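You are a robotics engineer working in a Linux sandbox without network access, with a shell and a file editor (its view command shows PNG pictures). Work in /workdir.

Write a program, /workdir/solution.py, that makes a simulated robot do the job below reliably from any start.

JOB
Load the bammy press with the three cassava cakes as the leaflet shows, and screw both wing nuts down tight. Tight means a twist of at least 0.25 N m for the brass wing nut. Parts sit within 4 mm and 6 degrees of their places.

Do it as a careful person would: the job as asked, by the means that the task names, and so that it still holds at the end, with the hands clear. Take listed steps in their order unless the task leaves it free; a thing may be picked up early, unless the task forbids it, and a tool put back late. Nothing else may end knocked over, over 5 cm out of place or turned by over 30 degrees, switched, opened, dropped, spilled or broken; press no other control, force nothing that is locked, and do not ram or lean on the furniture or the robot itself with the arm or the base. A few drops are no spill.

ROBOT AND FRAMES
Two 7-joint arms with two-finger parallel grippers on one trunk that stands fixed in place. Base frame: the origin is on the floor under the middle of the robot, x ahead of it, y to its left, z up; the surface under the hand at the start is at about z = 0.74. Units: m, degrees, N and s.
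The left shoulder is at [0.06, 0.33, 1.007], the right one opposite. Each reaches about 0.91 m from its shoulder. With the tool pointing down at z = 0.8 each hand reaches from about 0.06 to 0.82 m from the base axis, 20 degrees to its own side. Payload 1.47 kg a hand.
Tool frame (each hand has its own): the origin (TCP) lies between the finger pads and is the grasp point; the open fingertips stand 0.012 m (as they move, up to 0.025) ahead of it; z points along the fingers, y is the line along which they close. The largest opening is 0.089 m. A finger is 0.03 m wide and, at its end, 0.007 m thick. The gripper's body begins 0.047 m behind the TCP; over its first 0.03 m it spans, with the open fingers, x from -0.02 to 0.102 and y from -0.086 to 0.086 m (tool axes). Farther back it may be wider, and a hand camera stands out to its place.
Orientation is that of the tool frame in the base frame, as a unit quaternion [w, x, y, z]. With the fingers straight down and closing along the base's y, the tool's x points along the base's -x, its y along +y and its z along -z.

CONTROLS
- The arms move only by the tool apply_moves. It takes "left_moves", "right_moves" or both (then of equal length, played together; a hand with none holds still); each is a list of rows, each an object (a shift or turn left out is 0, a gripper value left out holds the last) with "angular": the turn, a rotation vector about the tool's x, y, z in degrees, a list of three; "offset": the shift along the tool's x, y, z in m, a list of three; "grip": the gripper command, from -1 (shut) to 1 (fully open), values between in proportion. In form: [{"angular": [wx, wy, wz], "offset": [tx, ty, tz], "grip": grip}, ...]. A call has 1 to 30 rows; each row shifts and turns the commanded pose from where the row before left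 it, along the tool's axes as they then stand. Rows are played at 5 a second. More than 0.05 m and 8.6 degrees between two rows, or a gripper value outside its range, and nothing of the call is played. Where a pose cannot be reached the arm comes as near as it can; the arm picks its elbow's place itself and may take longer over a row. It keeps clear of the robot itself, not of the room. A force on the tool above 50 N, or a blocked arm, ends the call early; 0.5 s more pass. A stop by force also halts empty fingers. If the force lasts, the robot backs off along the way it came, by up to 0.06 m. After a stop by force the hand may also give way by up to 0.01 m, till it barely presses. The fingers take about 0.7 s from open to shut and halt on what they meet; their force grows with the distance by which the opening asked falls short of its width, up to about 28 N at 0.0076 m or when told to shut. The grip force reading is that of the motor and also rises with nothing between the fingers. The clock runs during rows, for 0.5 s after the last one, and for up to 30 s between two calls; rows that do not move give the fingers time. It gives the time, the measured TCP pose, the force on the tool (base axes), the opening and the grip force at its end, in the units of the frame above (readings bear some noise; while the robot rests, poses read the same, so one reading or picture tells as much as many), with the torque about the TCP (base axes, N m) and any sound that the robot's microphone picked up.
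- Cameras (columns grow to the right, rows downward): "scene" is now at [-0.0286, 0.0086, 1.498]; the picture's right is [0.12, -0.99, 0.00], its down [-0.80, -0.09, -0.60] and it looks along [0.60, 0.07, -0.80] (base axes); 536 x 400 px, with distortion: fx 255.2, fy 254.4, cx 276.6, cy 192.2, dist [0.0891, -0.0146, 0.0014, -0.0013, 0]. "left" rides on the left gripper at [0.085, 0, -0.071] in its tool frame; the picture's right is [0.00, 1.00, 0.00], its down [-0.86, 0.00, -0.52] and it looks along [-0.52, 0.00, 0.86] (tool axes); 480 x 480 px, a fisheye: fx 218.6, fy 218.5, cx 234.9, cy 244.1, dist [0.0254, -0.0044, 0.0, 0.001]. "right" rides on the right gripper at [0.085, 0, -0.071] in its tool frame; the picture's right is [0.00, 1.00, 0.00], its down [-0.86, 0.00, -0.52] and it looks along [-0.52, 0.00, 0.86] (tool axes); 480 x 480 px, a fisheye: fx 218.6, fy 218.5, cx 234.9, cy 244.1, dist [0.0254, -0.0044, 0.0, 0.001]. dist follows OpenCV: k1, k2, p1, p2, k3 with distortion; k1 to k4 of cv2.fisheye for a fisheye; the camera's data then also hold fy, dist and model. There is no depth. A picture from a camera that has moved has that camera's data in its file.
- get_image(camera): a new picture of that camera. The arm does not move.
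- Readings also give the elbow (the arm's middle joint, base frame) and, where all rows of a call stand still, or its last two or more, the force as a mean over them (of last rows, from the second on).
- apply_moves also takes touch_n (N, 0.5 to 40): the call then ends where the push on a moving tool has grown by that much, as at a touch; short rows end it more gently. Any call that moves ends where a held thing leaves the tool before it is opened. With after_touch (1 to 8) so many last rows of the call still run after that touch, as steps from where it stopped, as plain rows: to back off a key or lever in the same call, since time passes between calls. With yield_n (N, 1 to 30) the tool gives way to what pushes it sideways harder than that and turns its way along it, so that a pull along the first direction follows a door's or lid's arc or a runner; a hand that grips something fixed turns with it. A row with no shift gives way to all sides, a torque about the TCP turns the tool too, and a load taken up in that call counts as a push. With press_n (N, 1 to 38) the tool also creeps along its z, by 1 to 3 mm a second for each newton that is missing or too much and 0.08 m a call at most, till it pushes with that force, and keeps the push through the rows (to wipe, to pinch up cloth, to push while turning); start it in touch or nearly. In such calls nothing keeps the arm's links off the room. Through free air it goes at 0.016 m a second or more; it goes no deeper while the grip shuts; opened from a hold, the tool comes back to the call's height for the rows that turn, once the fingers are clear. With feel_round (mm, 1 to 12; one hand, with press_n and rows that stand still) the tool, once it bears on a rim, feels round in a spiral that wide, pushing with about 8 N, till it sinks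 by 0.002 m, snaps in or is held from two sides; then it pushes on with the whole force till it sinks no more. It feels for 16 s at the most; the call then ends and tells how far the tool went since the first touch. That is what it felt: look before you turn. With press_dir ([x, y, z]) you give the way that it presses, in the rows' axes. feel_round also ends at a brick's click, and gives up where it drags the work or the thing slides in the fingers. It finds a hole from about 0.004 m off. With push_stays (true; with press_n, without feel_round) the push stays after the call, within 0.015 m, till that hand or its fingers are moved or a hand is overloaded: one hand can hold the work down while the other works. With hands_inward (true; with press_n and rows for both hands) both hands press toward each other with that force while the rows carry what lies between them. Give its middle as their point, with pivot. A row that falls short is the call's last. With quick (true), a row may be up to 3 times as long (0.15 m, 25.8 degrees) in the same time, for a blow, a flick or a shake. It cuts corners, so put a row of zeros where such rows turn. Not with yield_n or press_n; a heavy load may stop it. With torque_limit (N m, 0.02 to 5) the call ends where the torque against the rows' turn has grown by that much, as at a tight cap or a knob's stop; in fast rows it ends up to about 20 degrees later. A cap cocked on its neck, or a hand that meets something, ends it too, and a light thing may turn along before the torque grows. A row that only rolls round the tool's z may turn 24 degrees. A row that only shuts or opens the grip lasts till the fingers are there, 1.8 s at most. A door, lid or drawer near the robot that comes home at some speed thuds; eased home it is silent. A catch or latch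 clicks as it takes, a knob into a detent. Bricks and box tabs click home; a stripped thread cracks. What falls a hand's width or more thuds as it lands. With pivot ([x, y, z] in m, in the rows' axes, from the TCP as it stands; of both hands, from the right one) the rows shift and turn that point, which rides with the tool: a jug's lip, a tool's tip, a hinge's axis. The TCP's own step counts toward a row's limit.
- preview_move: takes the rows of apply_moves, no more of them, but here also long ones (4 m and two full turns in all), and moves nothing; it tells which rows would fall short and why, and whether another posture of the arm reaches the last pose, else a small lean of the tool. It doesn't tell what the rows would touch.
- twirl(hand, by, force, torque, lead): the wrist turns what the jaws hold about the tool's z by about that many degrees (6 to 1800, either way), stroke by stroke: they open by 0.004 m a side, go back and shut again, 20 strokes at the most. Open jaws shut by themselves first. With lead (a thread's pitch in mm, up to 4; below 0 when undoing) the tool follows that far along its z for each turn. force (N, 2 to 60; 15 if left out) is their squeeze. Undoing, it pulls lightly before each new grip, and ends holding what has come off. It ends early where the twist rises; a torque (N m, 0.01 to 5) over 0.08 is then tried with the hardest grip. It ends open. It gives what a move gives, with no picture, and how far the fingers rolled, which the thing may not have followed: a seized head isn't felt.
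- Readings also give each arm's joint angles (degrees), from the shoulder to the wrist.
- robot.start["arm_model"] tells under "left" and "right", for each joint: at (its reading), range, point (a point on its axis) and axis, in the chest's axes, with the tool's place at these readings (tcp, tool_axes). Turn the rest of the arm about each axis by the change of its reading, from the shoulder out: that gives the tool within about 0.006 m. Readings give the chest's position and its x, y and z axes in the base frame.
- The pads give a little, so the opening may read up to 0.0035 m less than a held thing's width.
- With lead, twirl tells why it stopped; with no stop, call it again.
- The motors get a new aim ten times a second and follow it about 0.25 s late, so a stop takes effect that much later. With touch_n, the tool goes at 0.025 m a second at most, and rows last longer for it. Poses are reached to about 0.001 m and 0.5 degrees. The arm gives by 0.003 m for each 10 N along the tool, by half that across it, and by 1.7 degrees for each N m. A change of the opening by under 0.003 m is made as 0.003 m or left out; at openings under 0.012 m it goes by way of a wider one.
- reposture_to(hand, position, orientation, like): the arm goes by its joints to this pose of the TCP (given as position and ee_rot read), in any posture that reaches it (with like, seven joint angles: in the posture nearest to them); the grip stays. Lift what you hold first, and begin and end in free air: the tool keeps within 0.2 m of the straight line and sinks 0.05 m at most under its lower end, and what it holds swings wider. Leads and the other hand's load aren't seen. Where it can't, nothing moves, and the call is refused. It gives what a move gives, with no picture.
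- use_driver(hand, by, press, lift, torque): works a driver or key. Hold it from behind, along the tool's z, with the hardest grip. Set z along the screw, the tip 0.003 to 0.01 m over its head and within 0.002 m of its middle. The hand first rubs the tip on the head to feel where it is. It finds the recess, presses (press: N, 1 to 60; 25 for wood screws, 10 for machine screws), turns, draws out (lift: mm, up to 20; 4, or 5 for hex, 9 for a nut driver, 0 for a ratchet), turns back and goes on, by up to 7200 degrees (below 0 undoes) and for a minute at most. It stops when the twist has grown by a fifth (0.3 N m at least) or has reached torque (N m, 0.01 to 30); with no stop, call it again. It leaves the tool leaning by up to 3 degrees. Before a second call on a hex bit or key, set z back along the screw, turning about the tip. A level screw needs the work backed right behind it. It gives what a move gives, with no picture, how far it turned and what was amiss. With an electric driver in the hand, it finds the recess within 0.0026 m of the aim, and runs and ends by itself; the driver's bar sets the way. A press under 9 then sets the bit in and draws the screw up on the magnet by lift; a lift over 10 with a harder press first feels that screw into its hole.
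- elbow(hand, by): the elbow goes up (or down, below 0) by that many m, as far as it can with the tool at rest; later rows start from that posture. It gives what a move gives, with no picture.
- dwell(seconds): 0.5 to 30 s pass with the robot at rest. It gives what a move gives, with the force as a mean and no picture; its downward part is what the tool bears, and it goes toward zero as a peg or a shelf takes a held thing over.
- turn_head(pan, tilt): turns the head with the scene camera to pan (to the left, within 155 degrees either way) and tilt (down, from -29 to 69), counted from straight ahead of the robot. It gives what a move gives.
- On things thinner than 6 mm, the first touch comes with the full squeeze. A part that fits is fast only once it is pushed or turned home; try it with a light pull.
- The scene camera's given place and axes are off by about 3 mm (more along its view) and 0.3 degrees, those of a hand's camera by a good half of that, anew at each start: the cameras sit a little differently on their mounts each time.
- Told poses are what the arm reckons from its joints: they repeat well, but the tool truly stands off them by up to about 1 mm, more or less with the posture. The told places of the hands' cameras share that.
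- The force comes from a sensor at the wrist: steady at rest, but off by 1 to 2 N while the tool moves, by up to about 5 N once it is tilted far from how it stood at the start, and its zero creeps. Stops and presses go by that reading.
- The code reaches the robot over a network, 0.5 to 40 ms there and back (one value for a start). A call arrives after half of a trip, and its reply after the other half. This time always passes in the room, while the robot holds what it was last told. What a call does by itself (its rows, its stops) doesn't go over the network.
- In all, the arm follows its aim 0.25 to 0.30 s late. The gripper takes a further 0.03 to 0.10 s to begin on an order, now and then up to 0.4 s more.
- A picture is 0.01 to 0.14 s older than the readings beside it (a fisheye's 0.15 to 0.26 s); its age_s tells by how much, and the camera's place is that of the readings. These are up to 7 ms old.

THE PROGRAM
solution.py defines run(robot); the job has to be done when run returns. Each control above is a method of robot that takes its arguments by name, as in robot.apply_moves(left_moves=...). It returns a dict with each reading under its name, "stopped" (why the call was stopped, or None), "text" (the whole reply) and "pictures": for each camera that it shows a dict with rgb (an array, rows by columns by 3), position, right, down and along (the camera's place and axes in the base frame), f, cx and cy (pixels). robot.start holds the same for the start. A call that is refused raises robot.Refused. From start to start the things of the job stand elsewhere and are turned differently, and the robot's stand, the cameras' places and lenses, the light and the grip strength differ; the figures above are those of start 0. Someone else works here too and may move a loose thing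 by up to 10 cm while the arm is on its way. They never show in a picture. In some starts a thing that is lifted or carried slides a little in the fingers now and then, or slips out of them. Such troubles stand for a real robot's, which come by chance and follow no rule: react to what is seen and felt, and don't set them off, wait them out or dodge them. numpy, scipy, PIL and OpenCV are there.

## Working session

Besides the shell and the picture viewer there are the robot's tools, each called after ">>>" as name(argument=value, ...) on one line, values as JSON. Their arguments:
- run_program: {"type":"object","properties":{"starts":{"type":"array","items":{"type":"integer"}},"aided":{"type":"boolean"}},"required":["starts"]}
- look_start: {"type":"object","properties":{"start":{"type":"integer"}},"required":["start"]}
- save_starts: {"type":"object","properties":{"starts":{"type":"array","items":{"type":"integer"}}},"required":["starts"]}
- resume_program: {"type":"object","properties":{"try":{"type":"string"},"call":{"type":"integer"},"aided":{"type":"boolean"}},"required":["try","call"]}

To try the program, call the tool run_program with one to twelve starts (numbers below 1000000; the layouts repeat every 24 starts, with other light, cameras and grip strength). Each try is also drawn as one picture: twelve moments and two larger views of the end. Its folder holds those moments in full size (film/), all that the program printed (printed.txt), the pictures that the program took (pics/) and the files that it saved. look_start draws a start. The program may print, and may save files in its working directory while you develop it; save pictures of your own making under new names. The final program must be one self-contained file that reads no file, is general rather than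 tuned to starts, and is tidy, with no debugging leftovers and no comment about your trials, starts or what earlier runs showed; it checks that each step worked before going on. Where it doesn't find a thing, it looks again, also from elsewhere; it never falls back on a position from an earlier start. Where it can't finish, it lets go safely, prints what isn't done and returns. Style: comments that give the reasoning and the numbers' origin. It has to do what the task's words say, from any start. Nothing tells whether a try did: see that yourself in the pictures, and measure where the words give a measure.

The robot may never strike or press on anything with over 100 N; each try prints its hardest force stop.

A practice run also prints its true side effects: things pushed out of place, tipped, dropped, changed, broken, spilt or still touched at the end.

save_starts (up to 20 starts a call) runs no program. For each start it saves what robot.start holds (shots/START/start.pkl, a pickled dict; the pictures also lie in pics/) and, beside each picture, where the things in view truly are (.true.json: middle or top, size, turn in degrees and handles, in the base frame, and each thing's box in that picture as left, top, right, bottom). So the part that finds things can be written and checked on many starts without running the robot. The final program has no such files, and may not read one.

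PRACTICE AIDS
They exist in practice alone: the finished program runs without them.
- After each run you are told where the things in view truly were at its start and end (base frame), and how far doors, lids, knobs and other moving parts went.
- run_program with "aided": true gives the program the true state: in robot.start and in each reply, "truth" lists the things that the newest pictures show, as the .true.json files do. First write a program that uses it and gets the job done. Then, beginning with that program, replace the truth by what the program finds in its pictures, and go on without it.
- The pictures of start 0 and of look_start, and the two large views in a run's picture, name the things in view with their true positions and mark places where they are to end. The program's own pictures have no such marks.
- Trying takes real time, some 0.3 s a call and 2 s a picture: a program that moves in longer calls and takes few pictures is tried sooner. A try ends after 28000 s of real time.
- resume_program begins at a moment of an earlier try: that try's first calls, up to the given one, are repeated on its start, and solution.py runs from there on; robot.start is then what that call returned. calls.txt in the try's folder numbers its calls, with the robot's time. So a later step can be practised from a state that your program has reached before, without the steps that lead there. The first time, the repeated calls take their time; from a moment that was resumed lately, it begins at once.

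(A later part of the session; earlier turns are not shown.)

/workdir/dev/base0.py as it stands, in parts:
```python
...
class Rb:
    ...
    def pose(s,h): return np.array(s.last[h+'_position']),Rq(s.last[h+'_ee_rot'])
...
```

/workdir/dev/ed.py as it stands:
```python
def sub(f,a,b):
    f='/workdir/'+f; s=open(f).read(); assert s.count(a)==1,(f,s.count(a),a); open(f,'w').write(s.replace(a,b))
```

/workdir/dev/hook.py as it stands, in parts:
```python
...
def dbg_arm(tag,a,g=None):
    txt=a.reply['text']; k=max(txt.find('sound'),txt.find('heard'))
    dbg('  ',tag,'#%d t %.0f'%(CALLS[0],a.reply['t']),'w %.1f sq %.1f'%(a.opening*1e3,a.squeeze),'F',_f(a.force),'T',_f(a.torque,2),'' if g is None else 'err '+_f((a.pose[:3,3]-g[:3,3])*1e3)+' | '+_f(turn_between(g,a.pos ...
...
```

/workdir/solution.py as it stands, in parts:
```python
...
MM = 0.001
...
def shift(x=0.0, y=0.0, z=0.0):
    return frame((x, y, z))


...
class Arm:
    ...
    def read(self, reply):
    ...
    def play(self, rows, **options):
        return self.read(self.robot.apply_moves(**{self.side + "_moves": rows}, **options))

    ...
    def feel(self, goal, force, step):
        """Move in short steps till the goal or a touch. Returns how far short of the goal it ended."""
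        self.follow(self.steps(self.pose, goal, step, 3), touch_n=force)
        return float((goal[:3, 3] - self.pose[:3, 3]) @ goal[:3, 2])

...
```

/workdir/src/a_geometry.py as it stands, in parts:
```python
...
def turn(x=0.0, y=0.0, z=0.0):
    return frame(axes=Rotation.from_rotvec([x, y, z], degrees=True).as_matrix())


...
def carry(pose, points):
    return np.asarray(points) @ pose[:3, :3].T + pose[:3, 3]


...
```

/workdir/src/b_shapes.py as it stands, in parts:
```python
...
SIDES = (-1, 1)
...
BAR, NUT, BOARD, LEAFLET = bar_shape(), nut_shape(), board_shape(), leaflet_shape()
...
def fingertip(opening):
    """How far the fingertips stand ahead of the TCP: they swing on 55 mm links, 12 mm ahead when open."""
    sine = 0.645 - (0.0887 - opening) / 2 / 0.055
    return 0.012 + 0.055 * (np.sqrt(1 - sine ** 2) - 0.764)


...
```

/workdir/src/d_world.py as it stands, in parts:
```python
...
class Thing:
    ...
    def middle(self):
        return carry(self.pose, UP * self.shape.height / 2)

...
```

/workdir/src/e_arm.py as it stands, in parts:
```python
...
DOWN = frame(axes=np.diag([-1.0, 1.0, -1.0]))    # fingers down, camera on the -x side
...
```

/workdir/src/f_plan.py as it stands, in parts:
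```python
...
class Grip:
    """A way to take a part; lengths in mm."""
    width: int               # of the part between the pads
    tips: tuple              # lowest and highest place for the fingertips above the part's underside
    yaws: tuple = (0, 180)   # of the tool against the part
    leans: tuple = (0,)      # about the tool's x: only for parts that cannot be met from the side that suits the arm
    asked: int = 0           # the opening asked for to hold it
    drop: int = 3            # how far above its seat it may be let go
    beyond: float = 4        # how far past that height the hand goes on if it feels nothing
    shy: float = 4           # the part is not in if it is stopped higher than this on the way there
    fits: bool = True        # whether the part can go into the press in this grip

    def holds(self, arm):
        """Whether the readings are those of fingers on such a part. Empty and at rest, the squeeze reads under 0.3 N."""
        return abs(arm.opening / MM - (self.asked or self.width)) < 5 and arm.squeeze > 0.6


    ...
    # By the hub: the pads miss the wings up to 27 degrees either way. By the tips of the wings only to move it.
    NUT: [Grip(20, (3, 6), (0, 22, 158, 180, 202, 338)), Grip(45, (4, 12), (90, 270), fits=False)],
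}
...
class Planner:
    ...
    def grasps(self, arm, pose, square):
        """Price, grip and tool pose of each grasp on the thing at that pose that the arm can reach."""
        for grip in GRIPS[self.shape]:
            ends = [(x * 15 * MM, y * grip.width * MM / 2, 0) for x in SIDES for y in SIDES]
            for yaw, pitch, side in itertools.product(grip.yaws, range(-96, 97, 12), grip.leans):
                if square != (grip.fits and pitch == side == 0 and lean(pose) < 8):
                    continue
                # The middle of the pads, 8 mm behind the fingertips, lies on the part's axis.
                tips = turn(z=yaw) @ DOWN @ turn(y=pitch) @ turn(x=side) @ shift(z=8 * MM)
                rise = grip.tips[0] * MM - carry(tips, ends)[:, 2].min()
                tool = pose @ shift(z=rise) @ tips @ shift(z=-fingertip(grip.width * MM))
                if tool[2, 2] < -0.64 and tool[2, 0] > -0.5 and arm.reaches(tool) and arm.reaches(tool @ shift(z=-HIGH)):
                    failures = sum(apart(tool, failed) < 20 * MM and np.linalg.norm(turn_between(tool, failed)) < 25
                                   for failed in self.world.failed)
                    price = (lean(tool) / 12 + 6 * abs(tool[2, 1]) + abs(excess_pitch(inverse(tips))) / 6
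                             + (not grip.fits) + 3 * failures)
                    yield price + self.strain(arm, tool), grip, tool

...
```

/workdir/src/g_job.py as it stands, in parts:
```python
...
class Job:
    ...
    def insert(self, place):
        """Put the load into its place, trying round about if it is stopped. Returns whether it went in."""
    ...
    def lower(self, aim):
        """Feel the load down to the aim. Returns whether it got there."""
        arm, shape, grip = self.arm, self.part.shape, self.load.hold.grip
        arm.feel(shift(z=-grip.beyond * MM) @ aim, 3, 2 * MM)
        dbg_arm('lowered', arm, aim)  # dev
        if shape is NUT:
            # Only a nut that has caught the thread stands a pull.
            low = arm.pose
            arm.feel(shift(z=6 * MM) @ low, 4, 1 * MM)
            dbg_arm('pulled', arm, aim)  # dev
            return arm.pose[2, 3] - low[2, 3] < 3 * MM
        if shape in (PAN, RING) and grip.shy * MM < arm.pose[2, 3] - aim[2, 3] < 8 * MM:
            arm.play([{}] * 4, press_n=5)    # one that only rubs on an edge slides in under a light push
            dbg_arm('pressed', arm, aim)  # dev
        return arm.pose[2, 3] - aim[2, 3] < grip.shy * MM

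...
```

```bash
cd /workdir; python dev/sum.py 017_start58 017_start67 017_start50 | cut -c1-700
```

```text
##### 017_start58

p15 pan [0.46 0.3] left  h0.90(0.0,1.1,3.1;0.0,0.0,-0.0 T0.2,0.1,2.9;0) z0.2 ?0.95(1.3,0.0) 
p20 ring [0.71 0.52] left  z1.4 ?0.90(-0.1,-0.1) 
p25 ring [0.53 0.51] left  z0.6 ?0.92(-0.3,-0.2) 
p30 ring [0.87 0.45] left  lean 36 cost 3.4 h0.55(2.6,1.5,-3.6;-0.0,-0.0,-0.0 T1.1,-0.7,0.8;0) setdown 
p33 ring [0.5  0.21] left  z1.1 ?0.72(-0.4,-0.1) 
p38 cake [0.54 0.01] left  h0.58(-0.0,0.7,-0.4;-0.0,-0.0,-0.0 T-0.1,0.4,-0.2;0) z0.0 ?0.74(-1.3,-0.4) 
p43 cake [ 0.64 -0.05  0.75] right  lean 5 cost 1.0 m0.96(0.6,-0.5,1.4;26/27) m0.92(0.6,-0.6,1.6;26/27) h0.46(0.0,-0.3,1.5;0.0,-0.0,0.0 T0.7,-1.0,2.2;27) setdown 
p48 cake [0.52 0.01] left  h0.52(0.0,0.6,0.0;-0.0,0.0,0.0 T0.3,1.0,0.3;0) z0.0 ?0.74(-1.2,-1.5) free0.84 z1.1 l2 
p53 cake [ 0.77 -0.09] right  lean 12 cost 1.9 h0.87(-1.1,1.1,5.2;-0.0,-0.0,-0.0 T-0.6,1.2,5.7;0) setdown 
p56 cake [0.52 0.01] left  h0.77(-0.7,-0.1,5.2;0.1,-3.8,0.0 T-0.9,-1.2,6.5;0) z-0.2 ?0.79(2.5,-0.3) 
p61 plunger [0.51 0.1] left  z1.5 ?0.95(0.7,0.1) 
p66 plunger [ 0.75 -0.18] right  lean 12 cost 1.0 h1.00(0.4,1.0,-2.1;-0.0,-0.0,-0.0 T0.5,2.8,0.4;0) setdown 
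p69 plunger [0.52 0.09] left  h0.59(-0.0,0.7,0.1;-0.0,-0.0,-0.0 T0.8,0.0,-0.3;0) z1.6 ?0.73(-0.5,-0.7) free0.90 z-2.0 l2 
p74 plunger [ 0.67 -0.37] right  setdown 
p77 plunger [0.52 0.04] left  h0.94(-0.1,0.5,17.6;-0.0,0.0,-0.0 T1.3,0.3,17.9;1) z1.6 ?0.90(1.2,0.5) 
p82 bar [0.77 0.19] left  lean 12 cost 2.5 setdown 
p85 bar [0.52 0.19] left  h0.76(0.0,0.6,-4.5;-0.0,-0.0,-0.0 T0.2,-1.0,0.4;0) z39.9 h0.79(0.0,-0.7,4.2;0.0,0.0,-0.0 T0.0,-0.8,4.4;0) z35.7 z0.1 ?0.65(1.6,-1.1) 
p92 nut [0.68 0.41] left  z0.8 U0.8 s.. s!12 T.. T0.15 T0.38 T0.52 
p96 nut [ 0.87 -0.15] right  lean 36 cost 3.6 <!!  the fingers did not get round the nut> <found nut [ 0.87 -0.15  0.75] lean 0> 
p100 nut [ 0.87 -0.15] right  lean 48 cost 5.4 <!!  the fingers did not get round the nut> <found nut [ 0.88 -0.14  0.75] lean 0> 
p104 nut [ 0.88 -0.14] right  lean 48 cost 8.6 <!!  the fingers did not get round the nut> <found nut [ 0.88 -0.14  0.75] lean 0> 
p108 nut [ 0.88 -0.14] right  lean 48 cost 11.9 h0.66(0.0,1.9,-0.6;-0.2,4.0,-0.9 T-0.8,1.8,-0.3;1) setdown 
p111 nut [ 0.7  -0.09] right  z2.5 U10.5 z1.5 U2.0 s.. s!12 T.. T-0.11 T.. T0.20 T0.36 T0.65
##### 017_start67

p15 nut [0.67 0.05] left  cost 5.0 setdown 
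p18 pan [0.41 0.34] left  z-0.5 ?0.99(0.1,0.6) 
p23 ring [0.62 0.41] left  z1.6 ?0.94(0.9,-1.3) 
p28 ring [0.67 0.32] left  z1.0 ?0.92(0.1,-0.3) 
p33 ring [0.76 0.41] left  lean 12 cost 1.2 setdown 
p36 ring [0.67 0.32] left  h0.51(-0.0,1.7,0.4;-0.0,-0.0,-0.0 T1.9,0.2,1.1;0) z1.3 ?0.72(0.1,-2.7) 
p41 cake [0.39 0.] left  z0.3 ?0.91(1.3,0.1) 
p46 cake [ 0.41 -0.13  0.75] left  z0.2 ?0.88(0.9,-0.5) 
p51 cake [ -0.36] right  z0.5 ?0.86(-0.6,-0.3) 
p56 plunger [ 0.9  -0.21] right  lean 48 cost 4.9 setdown 
p59 plunger [0.47 0.07] left  z1.8 ?0.90(1.3,-0.3) 
p64 plunger [ 0.62 -0.21] right  h0.52(-0.0,-0.9,-3.1;0.0,-0.0,0.0 T-2.0,-1.9,0.7;0) z2.1 ?0.78(-2.6,0.4) 
p69 plunger [ -0.25] right  z1.9 ?0.88(-1.4,-0.8) 
p74 bar [0.72 0.07] left  lean 12 cost 2.8 setdown 
p77 bar [0.7  0.17] left  h0.85(-0.7,-0.4,-1.1;0.1,-3.5,-0.1 T0.6,-1.8,1.3;0) z3.4 ?0.54(0.5,0.8) 
p82 nut [0.47 0.17] left  z0.3 U2.7 s.. s!12 T.. T0.10 T0.35 T0.60 
p86 nut [ 0.7  -0.17] right  z4.9 U12.1 z7.4 U14.3 z6.0 U12.8 z2.3 U8.6 z2.5 U5.8 z7.3 U13.6 z6.8 U13.0 z7.0 U13.5 z7.1 U13.4 z6.8 U13.2 z7.0 U13.1 z3.9 U10.9 z7.2 U13.3 z7.1 U13.6 z7.0 U13.2 z7.3 U13.7 z7.3 U13.3 setdown 
p106 nut [ 0.62 -0.15] right  z-1.2 U-1.2 s.. s!12 T0.18 T0.20 T0.17 T0.16 T0.17 T0.15 T0.14 T0.12 T.. T0.10 T.. T0.12 T0.21 T0.22 T0.33 T0.35 s!13 T-0.11 T.. T0.19 T0.35 T0.58
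##### 017_start50

p15 pan [0.45 0.22] right  z-0.5 ?0.98(0.7,0.1) 
p20 ring [0.65 0.48] left  z0.1 ?0.90(-0.7,-0.2) 
p25 ring [0.57 0.26] left  z0.5 ?1.00(-0.4,-0.4) 
p30 ring [0.9  0.3] left  lean 36 cost 4.5 h0.65(1.6,0.2,-3.5;-0.1,0.1,-0.0 T0.8,-0.5,1.5;0) setdown 
p33 ring [0.67 0.26] left  z-0.3 ?0.78(1.1,-0.2) 
p38 cake [ 0.69 -0.19  0.75] right  lean 24 cost 4.0 m0.92(-1.9,0.4,0.4;18/17) m0.92(-1.7,0.6,1.1;18/17) h0.50(-3.1,-4.1,19.9;0.0,0.0,0.0 T-1.4,-4.6,31.2;0) <!!  the cake did not come up with the hand> h0.50(-3.0,-4.0,19.6;0.0,0.0,0.0 T-1.5,-4.6,31.2;0) <found cake [ 0.69 -0.19  0.75] lean 28> 
p46 cake [ 0.69 -0.19] right  lean 4 m0.64(-2.3,-0.7,3.4;27/0) m0.60(-1.1,-0.7,2.9;35/0) h0.67(3.2,-0.1,-1.1;-0.0,14.5,0.0 T0.3,2.3,2.9;0) setdown 
p51 cake [0.52 0.01] left  m0.60(-0.1,0.6,-0.0;0/0) m0.76(-1.3,-0.5,-0.4;8/0) h0.66(-1.5,0.1,0.9;-0.1,-5.8,-0.1 T1.2,-0.6,-0.3;0) z0.7 ?0.74(-1.9,-0.8) free0.86 z-4.2 l5 
p56 cake [ 0.49 -0.43] right  z0.3 ?0.90(-0.9,-0.9) 
p61 cake [ 0.76 -0.47] right  lean 12 cost 1.2 setdown 
p64 cake [ 0.72 -0.41] right  m0.64(-1.5,-1.2,-0.0;0/0) h0.59(-0.0,0.8,0.2;-0.0,-0.0,-0.0 T0.0,1.6,0.9;1) z0.1 ?0.84(0.1,-0.1) 
p69 plunger [ 0.44 -0.02] left  z15.9 z15.7 z0.8 ?0.84(2.5,-0.3) 
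p76 plunger [ 0.64 -0.54] right  h0.52(-0.0,1.1,1.0;-0.0,0.0,0.0 T1.6,2.6,0.3;1) z0.7 ?0.68(-0.2,-0.6) free0.80 z-2.2 l2 
p81 plunger [ 0.91 -0.35] right  lean 36 cost 4.7 setdown 
p84 plunger [ 0.52 -0.11] left  h0.70(0.0,1.0,2.5;-0.0,0.0,-0.0 T2.5,-0.6,-0.0;0) z13.9 z13.7 z2.2 ?0.90(0.8,-0.7) 
p91 bar [0.74 0.04] left  lean 36 cost 5.8 setdown 
p94 bar [0.52 0.04] left  h0.85(0.0,0.3,-2.4;-0.0,-0.0,-0.0 T-0.2,-1.9,0.8;0) z2.9 ?0.72(0.4,-1.0) 
p99 nut [0.78 0.27] left  lean 12 cost 1.3 setdown 
p102 nut [0.72 0.24] left  z-0.0 U2.6 s.. s!12 T.. T0.24 T0.70 
p106 nut [ 0.77 -0.32] right  lean 12 cost 1.1 setdown 
p109 nut [ 0.72 -0.21] right  h0.92(0.0,1.0,3.9;-0.0,0.0,0.0 T-0.1,1.6,5.3;0) z1.8 U1.8 s.. s!12 T.. T-0.11 T-0.11 T.. T0.24 T0.53
```

```bash
cd /workdir; grep -n "== nut" runs/017_start58/debug.txt; awk '/== nut/{c++} c>=2' runs/017_start58/debug.txt | grep -v "stroke\|tighten" | cut -c1-220 | head -70
```

```text
314:== nut [0.68 0.41 0.74] left square lean 0 cost 0.4 691.8
353:== nut [ 0.87 -0.15  0.74] right  lean 36 cost 3.6 589.2
363:== nut [ 0.87 -0.15  0.74] right  lean 48 cost 5.4 863.5
373:== nut [ 0.88 -0.14  0.74] right  lean 48 cost 8.6 898.6
383:== nut [ 0.88 -0.14  0.74] right  lean 48 cost 11.9 934.4
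393:== nut [ 0.7  -0.09  0.74] right square lean 0 cost 0.1 960.6
== nut [ 0.87 -0.15  0.74] right  lean 36 cost 3.6 589.2
      pic 97 examine right #588 t=836
   measured 0.95 nut 865.7 -147.5 751.7 yaw 21.8 lean 0 | err 0.7 0.5 -0.3 yaw -158 tilt 0
      pic 98 examine right #592 t=841
   measured 0.95 nut 865.4 -147.9 751.7 yaw 22.2 lean 0 | err 0.4 0.1 -0.3 yaw -158 tilt 0
   down #594 t 844 w 34.3 sq 0.1 F 0.3 0.9 0.4 T -0.06 0.08 -0.08 err -0.8 0.1 0.4 | 0.0 -0.0 -0.2  
!! TROUBLE the fingers did not get round the nut
      pic 99 look_round right #602 t=856
      pic 100 look_round right #607 t=864
      found nut [ 0.87 -0.15  0.75] lean 0
== nut [ 0.87 -0.15  0.74] right  lean 48 cost 5.4 863.5
      pic 101 examine right #612 t=870
   measured 0.88 nut 871.4 -146.8 751.7 yaw 23.1 lean 0 | err 0.4 0.2 -0.3 yaw -158 tilt 0
      pic 102 examine right #616 t=874
   measured 0.85 nut 871.1 -147.3 751.7 yaw 23.2 lean 0 | err 0.1 -0.3 -0.3 yaw -158 tilt 0
   down #618 t 878 w 35.9 sq 0.0 F 0.6 0.8 0.3 T -0.01 0.10 -0.04 err 0.6 -0.1 -0.1 | -0.6 -0.2 -0.0  
!! TROUBLE the fingers did not get round the nut
      pic 103 look_round right #626 t=891
      pic 104 look_round right #631 t=899
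      found nut [ 0.88 -0.14  0.75] lean 0
== nut [ 0.88 -0.14  0.74] right  lean 48 cost 8.6 898.6
      pic 105 examine right #636 t=905
   measured 0.99 nut 878.1 -142.6 751.7 yaw 45.4 lean 0 | err 0.1 0.4 -0.3 yaw -135 tilt 0
      pic 106 examine right #640 t=909
   measured 0.99 nut 878.0 -142.9 751.7 yaw 45.4 lean 0 | err -0.0 0.1 -0.3 yaw -135 tilt 0
   down #642 t 914 w 35.9 sq 0.1 F 0.7 0.4 0.3 T 0.04 0.13 0.00 err -0.4 0.3 0.5 | -0.1 -0.1 0.1  
!! TROUBLE the fingers did not get round the nut
      pic 107 look_round right #650 t=926
      pic 108 look_round right #655 t=934
      found nut [ 0.88 -0.14  0.75] lean 0
== nut [ 0.88 -0.14  0.74] right  lean 48 cost 11.9 934.4
      pic 109 examine right #660 t=941
   measured 1.00 nut 884.3 -138.1 751.7 yaw 45.3 lean 0 | err 0.3 -0.1 -0.3 yaw -135 tilt 0
      pic 110 examine right #664 t=945
   measured 0.93 nut 883.4 -137.8 751.7 yaw 45.0 lean 0 | err -0.6 0.2 -0.3 yaw -135 tilt 0
   down #666 t 949 w 35.9 sq 0.1 F 0.2 0.7 0.5 T -0.02 0.07 -0.07 err 0.2 -0.6 0.2 | 0.2 0.2 0.3  
   shut #667 t 950 w 16.4 sq 27.8 F 0.3 0.3 0.1 T 0.02 0.07 -0.05 err 0.1 0.2 0.1 | 0.2 0.2 0.3  
      pic 111 take right #670 t=952
   held 0.66 seen-thought 0.0 1.9 -0.6 | -0.2 4.0 -0.9 | true-thought -0.8 1.8 -0.3 tilt 1 w 16.4 sq 28.4
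   set down #672 t 958 w 16.4 sq 27.4 F 0.4 0.8 0.6 T -0.01 0.08 -0.08 err 1.5 -0.0 1.2 | -0.2 -0.1 0.0 stopped in row 12 (right hand): the force on the t 
== nut [ 0.7  -0.09  0.74] right square lean 0 cost 0.1 960.6
      pic 112 examine right #679 t=968
   measured 0.94 nut 696.6 -88.7 751.7 yaw 31.8 lean 0 | err -0.4 0.3 -0.3 yaw -148 tilt 0
      pic 113 examine right #683 t=972
   measured 0.86 nut 696.3 -88.6 751.7 yaw 32.0 lean 0 | err -0.7 0.4 -0.3 yaw -148 tilt 0
   down #685 t 976 w 36.4 sq 0.0 F 0.1 0.8 0.3 T -0.10 0.01 -0.02 err -0.3 0.3 0.3 | 0.1 0.0 0.3  
   shut #686 t 977 w 17.9 sq 27.7 F 0.4 1.1 0.8 T -0.10 0.03 -0.03 err -0.4 0.5 0.7 | 0.1 0.5 0.3  
      pic 114 take right #689 t=979
   held 0.84 seen-thought 0.0 1.2 -1.1 | -0.0 -0.0 -0.0 | true-thought 0.0 1.6 0.1 tilt 0 w 17.9 sq 27.8
      pic 115 insert right #692 t=987
   held 0.78 seen-thought 0.0 -1.5 -0.1 | 0.0 0.0 0.0 | true-thought 0.8 -2.8 0.4 tilt 1 w 17.9 sq 28.0
   align 1.00 62 [-0.71  0.06]
   over #693 t 988 w 17.9 sq 27.7 F 0.1 0.7 0.0 T -0.09 0.01 -0.03 err -0.3 -0.1 0.9 | 0.1 -0.1 -0.1  
   lowered #694 t 990 w 17.9 sq 28.2 F 4.0 3.2 -0.3 T -0.08 -0.01 -0.05 err 0.6 0.2 2.5 | 0.0 -0.2 -0.1 stopped in row 6 (right hand): the force on the to 
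   pulled #695 t 992 w 17.9 sq 27.5 F 0.1 0.6 -0.2 T -0.07 0.01 -0.04 err 0.1 -0.4 10.5 | 0.1 -0.1 -0.1  
      pic 116 insert right #698 t=994
   held 0.75 seen-thought 0.0 -0.2 -0.0 | 0.0 -0.0 0.0 | true-thought 0.3 -0.8 1.1 tilt 0 w 17.9 sq 28.5
   align 1.00 61 [-0.14 -0.17]
   over #699 t 995 w 17.9 sq 27.6 F 0.0 0.7 -0.2 T -0.09 0.01 -0.03 err -0.1 0.2 0.1 | 0.1 -0.1 -0.1  
   lowered #700 t 997 w 17.9 sq 28.3 F 0.6 0.8 0.4 T -0.13 0.07 -0.03 err -0.6 -0.1 1.5 | 0.0 0.3 -0.2 stopped in row 7 (right hand): the force on the to 
   pulled #701 t 998 w 17.9 sq 27.8 F 0.1 0.8 0.0 T -0.11 0.04 -0.03 err -0.3 0.0 2.0 | -0.1 0.3 -0.1 stopped in row 5 (right hand): the force on the to 
```

```bash
cd /workdir; awk '/== nut/{c++} c>=3' runs/017_start67/debug.txt | grep -v "stroke\|tighten\|over \|pic " | cut -c1-200 | head -64
```

```text
== nut [ 0.7  -0.17  0.74] right square lean 0 cost 0.1 519.3
   measured 0.93 nut 697.3 -169.5 751.7 yaw 104.3 lean 0 | err 0.3 -0.5 -0.3 yaw 104 tilt 0
   measured 0.87 nut 697.2 -169.4 751.7 yaw 104.2 lean 0 | err 0.2 -0.4 -0.3 yaw 104 tilt 0
   down #519 t 736 w 34.5 sq 0.1 F 0.2 0.4 0.6 T -0.07 0.03 0.01 err 0.3 -0.2 -0.4 | -0.2 -0.1 -0.0  
   shut #520 t 738 w 18.4 sq 27.7 F 0.5 0.5 0.7 T -0.06 0.06 0.01 err 0.3 -0.2 -0.8 | -0.1 -0.1 -0.0  
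   held 0.76 seen-thought -0.0 1.3 -0.8 | -0.0 -0.0 -0.0 | true-thought -0.1 1.2 -0.3 tilt 0 w 18.4 sq 27.4
   held 0.88 seen-thought -0.0 -1.9 -1.1 | 0.0 -0.0 -0.0 | true-thought -1.2 -2.5 1.1 tilt 0 w 18.4 sq 27.9
   align 1.00 61 [-0.16  0.7 ]
   lowered #528 t 750 w 18.4 sq 28.1 F 1.1 2.6 -0.9 T 0.01 0.02 0.01 err -0.4 1.4 4.9 | -0.1 0.1 -0.2 stopped in row 5 (right hand): the force on the to 
   pulled #529 t 752 w 17.9 sq 28.1 F 0.2 0.6 0.4 T -0.09 0.03 0.00 err 0.0 0.1 12.1 | 0.0 -0.4 -0.2  
   held 0.76 seen-thought 0.0 -0.3 0.7 | 0.0 -0.0 -0.0 | true-thought -1.9 -0.9 3.3 tilt 3 w 17.9 sq 28.2
   align 1.00 59 [-0.17 -0.1 ]
   lowered #534 t 756 w 17.9 sq 27.8 F -0.6 1.1 0.8 T -0.07 0.05 0.00 err -0.5 0.3 7.4 | -0.1 0.2 0.1 stopped in row 4 (right hand): the force on the to 
   pulled #535 t 758 w 17.9 sq 28.1 F 0.3 0.2 0.0 T -0.03 0.04 0.00 err -0.6 -0.6 14.3 | -0.1 0.2 0.1  
   held 0.77 seen-thought -0.0 0.0 0.5 | -0.0 -0.0 -0.0 | true-thought -2.5 -0.4 2.1 tilt 4 w 17.9 sq 27.5
   align 1.00 59 [-0.08 -0.17]
   lowered #540 t 762 w 17.9 sq 27.4 F -0.5 0.1 0.6 T -0.08 0.07 0.00 err -0.4 -0.0 6.0 | 0.1 -0.3 0.1 stopped in row 5 (right hand): the force on the to 
   pulled #541 t 764 w 17.9 sq 28.3 F 0.3 0.1 0.3 T -0.01 0.04 0.00 err 0.2 0.1 12.8 | -0.0 -0.3 0.1  
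   held 0.76 seen-thought -0.0 -0.2 0.1 | 0.0 -0.0 -0.0 | true-thought -1.4 -0.8 2.4 tilt 3 w 17.9 sq 27.7
   align 1.00 59 [0.32 0.  ]
   lowered #546 t 769 w 17.7 sq 27.5 F 0.5 0.3 0.8 T -0.06 0.04 0.00 err 0.5 -0.2 2.3 | -0.1 0.2 0.1 stopped in row 7 (right hand): the force on the to 
   pulled #547 t 771 w 17.7 sq 27.5 F 0.1 0.4 0.4 T -0.06 0.01 0.00 err 0.2 -0.1 8.6 | -0.1 0.2 0.1  
   held 0.88 seen-thought -0.0 0.1 1.3 | 0.0 -0.0 -0.0 | true-thought -1.5 -0.2 3.0 tilt 0 w 17.7 sq 27.9
   align 1.00 60 [-0.18  0.24]
   lowered #552 t 776 w 17.3 sq 27.8 F 4.3 4.2 -1.2 T -0.06 -0.03 -0.01 err 1.1 1.2 2.5 | -0.3 -0.2 0.0 stopped in row 6 (right hand): the force on the to 
   pulled #553 t 778 w 17.3 sq 27.7 F 2.8 1.7 1.4 T 0.00 -0.04 0.00 err 0.8 0.8 5.8 | -0.2 0.1 0.0 stopped in row 6 (right hand): the force on the to 
   held 0.87 seen-thought 0.0 0.2 1.4 | -0.0 -0.0 -0.0 | true-thought -1.8 -0.4 3.3 tilt 1 w 17.3 sq 27.4
   align 1.00 60 [-0.01  0.04]
   lowered #558 t 782 w 17.3 sq 27.9 F 0.7 0.4 1.2 T -0.03 0.08 0.00 err 0.2 -0.4 7.3 | 0.1 0.1 0.0 stopped in row 4 (right hand): the force on the to 
   pulled #559 t 784 w 17.3 sq 27.9 F 0.2 0.3 0.2 T -0.04 0.02 0.00 err 0.1 -0.4 13.6 | -0.1 0.1 0.0  
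   held 0.89 seen-thought 0.0 0.0 0.3 | -0.0 -0.0 -0.0 | true-thought -1.6 -1.2 1.2 tilt 1 w 17.3 sq 28.0
   align 1.00 59 [-0.07 -0.34]
   lowered #564 t 788 w 17.3 sq 27.6 F 0.4 0.3 1.1 T -0.02 0.04 0.00 err 0.3 0.6 6.8 | 0.1 0.1 0.0 stopped in row 4 (right hand): the force on the to 
   pulled #565 t 790 w 17.3 sq 28.0 F 0.5 0.1 0.3 T -0.02 0.07 -0.01 err -0.1 0.4 13.0 | -0.1 0.1 0.0  
   held 0.85 seen-thought 0.0 -0.1 -0.1 | -0.0 -0.0 -0.0 | true-thought -0.8 -0.3 1.5 tilt 1 w 17.3 sq 28.0
   align 1.00 60 [0.11 0.2 ]
   lowered #570 t 795 w 17.3 sq 28.2 F 0.2 0.4 0.7 T -0.05 0.03 0.00 err 0.1 -0.2 7.0 | 0.1 0.1 0.0 stopped in row 5 (right hand): the force on the to 
   pulled #571 t 797 w 17.3 sq 28.1 F 0.4 0.1 0.3 T -0.01 0.06 0.00 err -0.0 -0.1 13.5 | -0.1 0.1 0.0  
   held 0.85 seen-thought 0.0 -0.2 -0.0 | 0.0 -0.0 -0.0 | true-thought -1.3 -1.0 1.3 tilt 1 w 17.3 sq 28.0
   align 0.97 71 [ 0.2  -0.06]
   lowered #576 t 801 w 17.3 sq 27.9 F 0.7 0.4 0.9 T -0.04 0.08 0.00 err 0.3 0.1 7.1 | 0.1 0.1 0.0 stopped in row 3 (right hand): the force on the to 
   pulled #577 t 803 w 17.3 sq 27.7 F 0.3 0.1 0.1 T -0.02 0.04 -0.01 err 0.1 -0.1 13.4 | -0.1 0.1 0.0  
   held 0.89 seen-thought 0.0 -0.1 -0.1 | 0.0 -0.0 -0.0 | true-thought -1.8 -0.7 1.9 tilt 1 w 17.3 sq 27.4
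   align 0.99 71 [-0.16  0.28]
   lowered #582 t 807 w 17.3 sq 28.3 F 0.4 -0.1 0.9 T -0.07 0.07 0.00 err -0.8 -0.2 6.8 | 0.1 -0.3 -0.2 stopped in row 4 (right hand): the force on the to 
   pulled #583 t 809 w 17.3 sq 27.8 F 0.4 0.1 0.4 T 0.00 0.05 0.00 err 0.1 0.1 13.2 | -0.0 -0.3 -0.2  
   held 0.87 seen-thought 0.0 -0.1 0.3 | 0.0 -0.0 -0.0 | true-thought -1.6 -1.2 1.4 tilt 1 w 17.3 sq 28.0
   align 1.00 60 [ 0.05 -0.03]
   lowered #588 t 814 w 17.3 sq 28.3 F 0.3 0.5 1.0 T -0.11 0.08 0.00 err -0.4 0.3 7.0 | -0.1 0.2 0.3 stopped in row 3 (right hand): the force on the to 
   pulled #589 t 815 w 17.3 sq 28.1 F 0.6 0.4 0.3 T -0.05 0.09 0.00 err -0.6 0.3 13.1 | -0.1 0.2 0.3  
   held 0.89 seen-thought 0.0 0.2 -0.3 | -0.0 -0.0 -0.0 | true-thought -1.3 -0.2 1.6 tilt 1 w 17.3 sq 28.3
   align 1.00 61 [ 0.02 -0.14]
   lowered #594 t 820 w 17.3 sq 28.3 F 3.9 0.5 -0.9 T -0.07 -0.02 0.01 err 1.6 -0.4 3.9 | -0.3 -0.3 -0.1 stopped in row 6 (right hand): the force on the to 
   pulled #595 t 822 w 17.3 sq 28.0 F 0.3 0.6 0.1 T -0.09 0.05 0.00 err 0.1 0.1 10.9 | -0.1 -0.2 -0.2  
   held 0.89 seen-thought 0.0 0.1 0.0 | -0.0 -0.0 -0.0 | true-thought -1.0 -0.5 1.5 tilt 1 w 17.3 sq 28.2
   align 1.00 60 [-0.05 -0.06]
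   lowered #600 t 826 w 17.3 sq 28.3 F 0.6 0.4 1.0 T -0.05 0.05 0.00 err 0.4 -0.1 7.2 | 0.2 0.3 0.3 stopped in row 4 (right hand): the force on the to 
   pulled #601 t 828 w 17.3 sq 28.3 F 0.3 0.5 0.1 T -0.07 0.06 0.00 err 0.0 -0.2 13.3 | 0.2 0.3 0.3  
   held 0.87 seen-thought 0.0 0.1 0.0 | -0.0 -0.0 -0.0 | true-thought -1.5 -0.8 1.8 tilt 1 w 17.3 sq 27.6
   align 1.00 60 [-0.18  0.06]
   lowered #606 t 833 w 17.3 sq 28.0 F 0.4 0.4 0.9 T -0.06 0.05 0.00 err 0.0 -0.1 7.1 | -0.1 -0.4 -0.2 stopped in row 4 (right hand): the force on the to 
   pulled #607 t 835 w 17.3 sq 27.8 F 0.3 0.3 0.5 T -0.05 0.05 0.00 err -0.3 -0.3 13.6 | -0.1 -0.4 -0.2  
   held 0.89 seen-thought 0.0 0.2 0.1 | -0.0 -0.0 -0.0 | true-thought -1.3 -1.2 2.1 tilt 1 w 17.3 sq 28.5
   align 1.00 59 [-0.09 -0.14]
```

```bash
cd /workdir; cat dev/x_stuck.py; sed -n '526,530p;545,548p' runs/017_start67/calls.txt | cut -c1-250; grep -h "lowered\|pulled" runs/01[47]*/debug.txt | grep -B1 pulled | grep -v '^--' | awk '{for(i=1;i<=NF;i++){if($i=="F")f=$(i+1)" "$(i+2)" "$(i+3); if($i=="err")e=$(i+1)" "$(i+2)" "$(i+3)}; printf "%s F %s e %s %s", substr($1,1,1), f, e, ($1=="pulled"? (index($0,"stopped")?"STOP\n":"\n"):"| ")}' | awk '$9<6'
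```

```text
def run(robot):
    arm=Arm(robot,'right') if 'arm_model' in robot.start else None
    if arm is None:
        arm=Arm.__new__(Arm); arm.robot=robot; arm.side='right'; arm.sign=-1; arm.bias=np.eye(4); arm.shoulder=np.array([.06,-.33,1.007]); arm.read(robot.start)
    np.set_printoptions(precision=3,suppress=True)
    print(robot.start['text'][:900])
    goal=arm.within(arm.pose,.6,.97); print(arm.pose,goal,arm.roll(arm.pose),arm.slack(arm.pose))
    arm.follow(arm.steps(arm.pose,goal,.04,7.5)); print(arm.reply['text'][:900])
526 746.7 s get_image
527 748.2 s apply_moves
528 749.6 s apply_moves
529 751.6 s apply_moves
530 752.4 s apply_moves
545 767.3 s apply_moves
546 769.3 s apply_moves
547 771.2 s apply_moves
548 772.0 s apply_moves
l F 1.2 1.9 -3.0 e -0.1 1.4 3.5 | p F -0.5 0.5 0.1 e 0.0 1.0 3.6 STOP
l F 0.0 0.1 0.1 e 0.4 1.0 4.0 | p F -0.2 0.1 0.3 e 0.4 1.0 4.0 STOP
l F 0.2 -1.1 0.5 e 0.5 -1.1 -0.0 | p F -0.3 -0.8 0.2 e 0.8 -0.8 2.6 STOP
l F 0.1 0.0 1.1 e 0.4 1.0 1.8 | p F 0.1 0.1 0.8 e 0.3 1.0 1.8 STOP
l F 0.3 0.5 0.7 e 0.7 0.0 0.8 | p F 0.0 0.4 0.2 e 0.8 0.1 0.8 STOP
l F 4.0 3.2 -0.3 e 0.6 0.2 2.5 | p F 0.1 0.6 -0.2 e 0.1 -0.4 10.5 
l F 0.6 0.8 0.4 e -0.6 -0.1 1.5 | p F 0.1 0.8 0.0 e -0.3 0.0 2.0 STOP
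l F 0.7 -0.4 1.1 e -0.1 -0.5 0.3 | p F 0.3 -0.3 0.3 e 0.2 -0.8 2.7 STOP
l F 1.1 2.6 -0.9 e -0.4 1.4 4.9 | p F 0.2 0.6 0.4 e 0.0 0.1 12.1 
l F 0.5 0.3 0.8 e 0.5 -0.2 2.3 | p F 0.1 0.4 0.4 e 0.2 -0.1 8.6 
l F 4.3 4.2 -1.2 e 1.1 1.2 2.5 | p F 2.8 1.7 1.4 e 0.8 0.8 5.8 STOP
l F 3.9 0.5 -0.9 e 1.6 -0.4 3.9 | p F 0.3 0.6 0.1 e 0.1 0.1 10.9 
l F 0.4 0.1 0.8 e 1.1 -0.8 -1.2 | p F 0.5 0.2 0.7 e 1.1 -0.8 -1.2 STOP
```

```bash
cd /workdir; cat > dev/x_nut.py <<'EOF'
def run(robot):
    arm=Arm.__new__(Arm); arm.robot=robot; arm.side='right'; arm.sign=-1; arm.bias=np.eye(4); arm.mount=np.zeros(6); arm.shoulder=np.array([.06,-.33,1.007]); arm.read(robot.start)
    np.set_printoptions(precision=1,suppress=True)
    p0=arm.pose.copy()
    def p(tag):
        t=[t for t in robot.get_image(camera='right').get('truth',[]) if 'nut' in t['name'] and abs(t['centre'][1]-p0[1,3])<.03]
        print(tag,(arm.pose[:3,3]-p0[:3,3])*1e3,'F',arm.force,'w %.1f'%(arm.opening*1e3),(arm.reply['stopped'] or '')[:20],[(x['centre'],x['tilt']) for x in t])
    p('start')
    arm.play([{}]*4,press_n=3); p('press3')
    low=arm.pose
    arm.feel(shift(z=12*MM)@low,4,1*MM); p('pull')
    arm.feel(shift(z=-4*MM)@p0,3,2*MM); p('down')
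    arm.play([{}]*4,press_n=5); p('press5')
    low=arm.pose
    arm.feel(shift(z=12*MM)@low,4,1*MM); p('pull')
EOF
cat src/[a-e]_*.py dev/x_nut.py > solution.py
```

```text
(no output)
```

>>> resume_program(try="017_start67", call=546, aided=true)

```text
start 67: the program ran to its end; ended at 780 s after 11 calls; force stops 0; side effects: bammy nut1 is still touched; picture: runs/018_start67/film.png
truly, at the start (base frame, m): drip pan middle [0.408, 0.336, 0.749], turned 57.0 degrees; pierced ring middle [0.623, 0.408, 0.759], turned 151.0 degrees; cassava cake middle [0.414, -0.129, 0.763], turned -147.0 degrees; wooden plunger middle [0.619, -0.204, 0.763], turned -179.0 degrees; pierced ring middle [0.756, 0.414, 0.759], turned 63.0 degrees; cassava cake middle [0.742, -0.356, 0.751], turned 89.0 degrees; wooden plunger middle [0.745, -0.248, 0.763], turned 126.0 degrees; pierced ring middle [0.671, 0.318, 0.759], turned 88.0 degrees; cassava cake middle [0.386, 0.001, 0.751], turned -131.0 degrees; wooden plunger middle [0.902, -0.214, 0.763], turned -106.0 degrees; press bar middle [0.718, 0.07, 0.751], turned -90.0 degrees; brass wing nut middle [0.67, 0.052, 0.752], turned -74.0 degrees; brass wing nut middle [0.697, -0.169, 0.752], turned 104.0 degrees; cassava board middle [0.422, -0.168, 0.746], turned -96.0 degrees
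truly, at the end (base frame, m): drip pan middle [0.589, 0.07, 0.779], turned 90.0 degrees; pierced ring middle [0.59, 0.146, 0.793], turned -13.0 degrees; cassava cake middle [0.588, 0.07, 0.785], turned -142.0 degrees; wooden plunger middle [0.587, 0.07, 0.819], turned -61.0 degrees; pierced ring middle [0.589, -0.006, 0.793], turned -147.0 degrees; cassava cake middle [0.59, -0.006, 0.785], turned -140.0 degrees; wooden plunger middle [0.591, -0.005, 0.819], turned 143.0 degrees; pierced ring middle [0.588, 0.07, 0.793], turned 73.0 degrees; cassava cake middle [0.589, 0.147, 0.785], turned 168.0 degrees; wooden plunger middle [0.59, 0.146, 0.819], turned 132.0 degrees; press bar middle [0.587, 0.07, 0.853], turned 90.0 degrees; brass wing nut middle [0.588, 0.218, 0.876], turned 58.0 degrees; brass wing nut middle [0.588, -0.078, 0.893], turned -87.0 degrees; cassava board middle [0.422, -0.168, 0.746], turned -96.0 degrees; leaflet middle [0.866, 0.08, 0.873], turned -84.0 degrees
start [0. 0. 0.] F [0.5 0.3 0.8] w 17.7 stopped in row 7 (ri [([0.588, -0.078, 0.884], 0)]
press3 [0. 0. 0.] F [-0.1 -0.1  3.2] w 17.7  [([0.588, -0.078, 0.884], 0)]
pull [-0.4 -0.3 10.2] F [0.4 0.1 0.5] w 17.7  [([0.587, -0.078, 0.894], 0)]
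down [ 0.1 -0.1  0.8] F [0.5 0.6 0.8] w 17.7 stopped in row 7 (ri [([0.588, -0.078, 0.884], 0)]
press5 [ 0.1 -0.1  0.8] F [-1.6 -0.7  5.8] w 17.7  [([0.588, -0.078, 0.884], 0)]
pull [ 0.2 -0.2  9.6] F [0.3 0.3 0.5] w 17.7  [([0.588, -0.078, 0.893], 0)]
```

```bash
cd /workdir; python - <<'EOF'
s=open('dev/x_nut.py').read()
s=s[:s.index("    p('start')")]+'''    p('start')
    for k in range(3):
        arm.play([{"angular":[0,0,20]}]*2,press_n=3); p('turn40')
        low=arm.pose
        arm.feel(shift(z=12*MM)@low,4,1*MM); p('pull')
        if arm.pose[2,3]-low[2,3]>5*MM:
            arm.feel(shift(z=-4*MM)@low,3,2*MM); p('down')
'''
open('dev/x_nut.py','w').write(s)
EOF
cat src/[a-e]_*.py dev/x_nut.py > solution.py
```

```text
(no output)
```

>>> resume_program(try="017_start67", call=546, aided=true)

```text
start 67: the program ran to its end; ended at 777 s after 13 calls; force stops 0; side effects: bammy nut1 is still touched; picture: runs/019_start67/film.png
truly, at the start (base frame, m): drip pan middle [0.408, 0.336, 0.749], turned 57.0 degrees; pierced ring middle [0.623, 0.408, 0.759], turned 151.0 degrees; cassava cake middle [0.414, -0.129, 0.763], turned -147.0 degrees; wooden plunger middle [0.619, -0.204, 0.763], turned -179.0 degrees; pierced ring middle [0.756, 0.414, 0.759], turned 63.0 degrees; cassava cake middle [0.742, -0.356, 0.751], turned 89.0 degrees; wooden plunger middle [0.745, -0.248, 0.763], turned 126.0 degrees; pierced ring middle [0.671, 0.318, 0.759], turned 88.0 degrees; cassava cake middle [0.386, 0.001, 0.751], turned -131.0 degrees; wooden plunger middle [0.902, -0.214, 0.763], turned -106.0 degrees; press bar middle [0.718, 0.07, 0.751], turned -90.0 degrees; brass wing nut middle [0.67, 0.052, 0.752], turned -74.0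 degrees; brass wing nut middle [0.697, -0.169, 0.752], turned 104.0 degrees; cassava board middle [0.422, -0.168, 0.746], turned -96.0 degrees
truly, at the end (base frame, m): drip pan middle [0.589, 0.07, 0.779], turned 90.0 degrees; pierced ring middle [0.59, 0.146, 0.793], turned -13.0 degrees; wooden plunger middle [0.587, 0.07, 0.819], turned -61.0 degrees; pierced ring middle [0.589, -0.006, 0.793], turned -147.0 degrees; wooden plunger middle [0.591, -0.005, 0.819], turned 143.0 degrees; pierced ring middle [0.588, 0.07, 0.793], turned 73.0 degrees; wooden plunger middle [0.59, 0.146, 0.819], turned 132.0 degrees; press bar middle [0.587, 0.07, 0.853], turned 90.0 degrees; brass wing nut middle [0.588, 0.218, 0.876], turned 58.0 degrees; brass wing nut middle [0.588, -0.078, 0.883], turned 153.0 degrees; cassava board middle [0.422, -0.168, 0.746], turned -96.0 degrees; leaflet middle [0.866, 0.08, 0.873], turned -84.0 degrees
start [0. 0. 0.] F [0.5 0.3 0.8] w 17.7 stopped in row 7 (ri [([0.588, -0.078, 0.884], 0)]
turn40 [ 0.2  0.  -0.1] F [2.6 0.8 2.6] w 17.7  [([0.588, -0.078, 0.884], 0)]
pull [0.2 0.  0. ] F [0.9 0.3 1.6] w 17.7 stopped in row 5 (ri [([0.588, -0.078, 0.884], 0)]
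turn40 [ 0.5 -0.3  0. ] F [2.8 0.5 3.2] w 17.7  [([0.588, -0.078, 0.883], 0)]
pull [ 0.5 -0.3  0. ] F [1.3 0.3 1.1] w 17.7 stopped in row 4 (ri [([0.588, -0.078, 0.883], 0)]
turn40 [ 0.8 -0.7  0.1] F [ 2.5 -0.4  2.5] w 17.7  [([0.588, -0.078, 0.883], 0)]
pull [ 0.4 -0.7  2.1] F [1.2 0.1 1. ] w 16.8 stopped in row 8 (ri [([0.588, -0.078, 0.883], 0)]
```

```bash
cd /workdir; python - <<'EOF'
import sys; sys.path.insert(0,'dev')
from ed import sub
sub('src/g_job.py','''            # Only a nut that has caught the thread stands a pull.
            low = arm.pose
            arm.feel(shift(z=6 * MM) @ low, 4, 1 * MM)
            dbg_arm('pulled', arm, aim)  # dev
            return arm.pose[2, 3] - low[2, 3] < 3 * MM
''','''            # A light push and a short turn start the thread; only a nut that has caught it stands a pull.
            arm.play([{}] * 3 + [{"angular": [0, 0, 20]}] * 3, press_n=3)
            dbg_arm('pressed', arm, aim)  # dev
            low = arm.pose
            arm.feel(shift(z=10 * MM) @ low, 4, 1 * MM)
            dbg_arm('pulled', arm, aim)  # dev
            return arm.pose[2, 3] - low[2, 3] < 5 * MM
''')
sub('src/f_plan.py','''    fits: bool = True        # whether the part can go into the press in this grip
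''','''    fits: bool = True        # whether the part can go into the press in this grip
    corner: float = 0        # how far a pitched pad's lowest corner is brought to the part's axis, as a share
''')
sub('src/f_plan.py','''    NUT: [Grip(20, (3, 6), (0, 22, 158, 180, 202, 338)), Grip''','''    # The hub is so low that a pitched pad meets it with a corner only, and would squeeze it out from beside its middle.
    NUT: [Grip(20, (3, 6), (0, 22, 158, 180, 202, 338), corner=0.6), Grip''')
sub('src/f_plan.py','''                rise = grip.tips[0] * MM - carry(tips, ends)[:, 2].min()
                tool = pose @ shift(z=rise) @ tips @ shift(z=-fingertip(grip.width * MM))
''','''                rise = grip.tips[0] * MM - carry(tips, ends)[:, 2].min()
                aside = -grip.corner * carry(tips, (-15 * MM * np.sign(tips[2, 0].round(3)), 0, 0))[:2]
                tool = pose @ shift(*aside, rise) @ tips @ shift(z=-fingertip(grip.width * MM))
''')
EOF
sh mk.sh; cat > /tmp/q.py <<'EOF'
import sys; sys.path.insert(0,'/workdir')
src=''.join(open(f'/workdir/src/{f}').read() for f in ['a_geometry.py','b_shapes.py','c_view.py','d_world.py','e_arm.py','f_plan.py'])
exec(src)
for pitch in (-24,-12,0,12,24,36,48):
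    tips = DOWN @ turn(y=pitch) @ shift(z=8 * MM)
    ends = [(x * 15 * MM, 0, 0) for x in SIDES]
    e=carry(tips,ends); low=e[e[:,2].argmin()]
    aside = -0.6 * carry(tips, (-15 * MM * np.sign(tips[2, 0].round(3)), 0, 0))[:2]
    print(pitch, (low*1e3).round(1), (aside*1e3).round(1))
EOF
python /tmp/q.py
```

```text
1645 solution.py
-24 [-10.4   0.  -13.4] [ 6.3 -0. ]
-12 [-13.    0.  -10.9] [ 7.8 -0. ]
0 [15.  0. -8.] [-0. -0.]
12 [ 13.    0.  -10.9] [-7.8 -0. ]
24 [ 10.4   0.  -13.4] [-6.3 -0. ]
36 [  7.4   0.  -15.3] [-4.5 -0. ]
48 [  4.1   0.  -16.5] [-2.5 -0. ]
```

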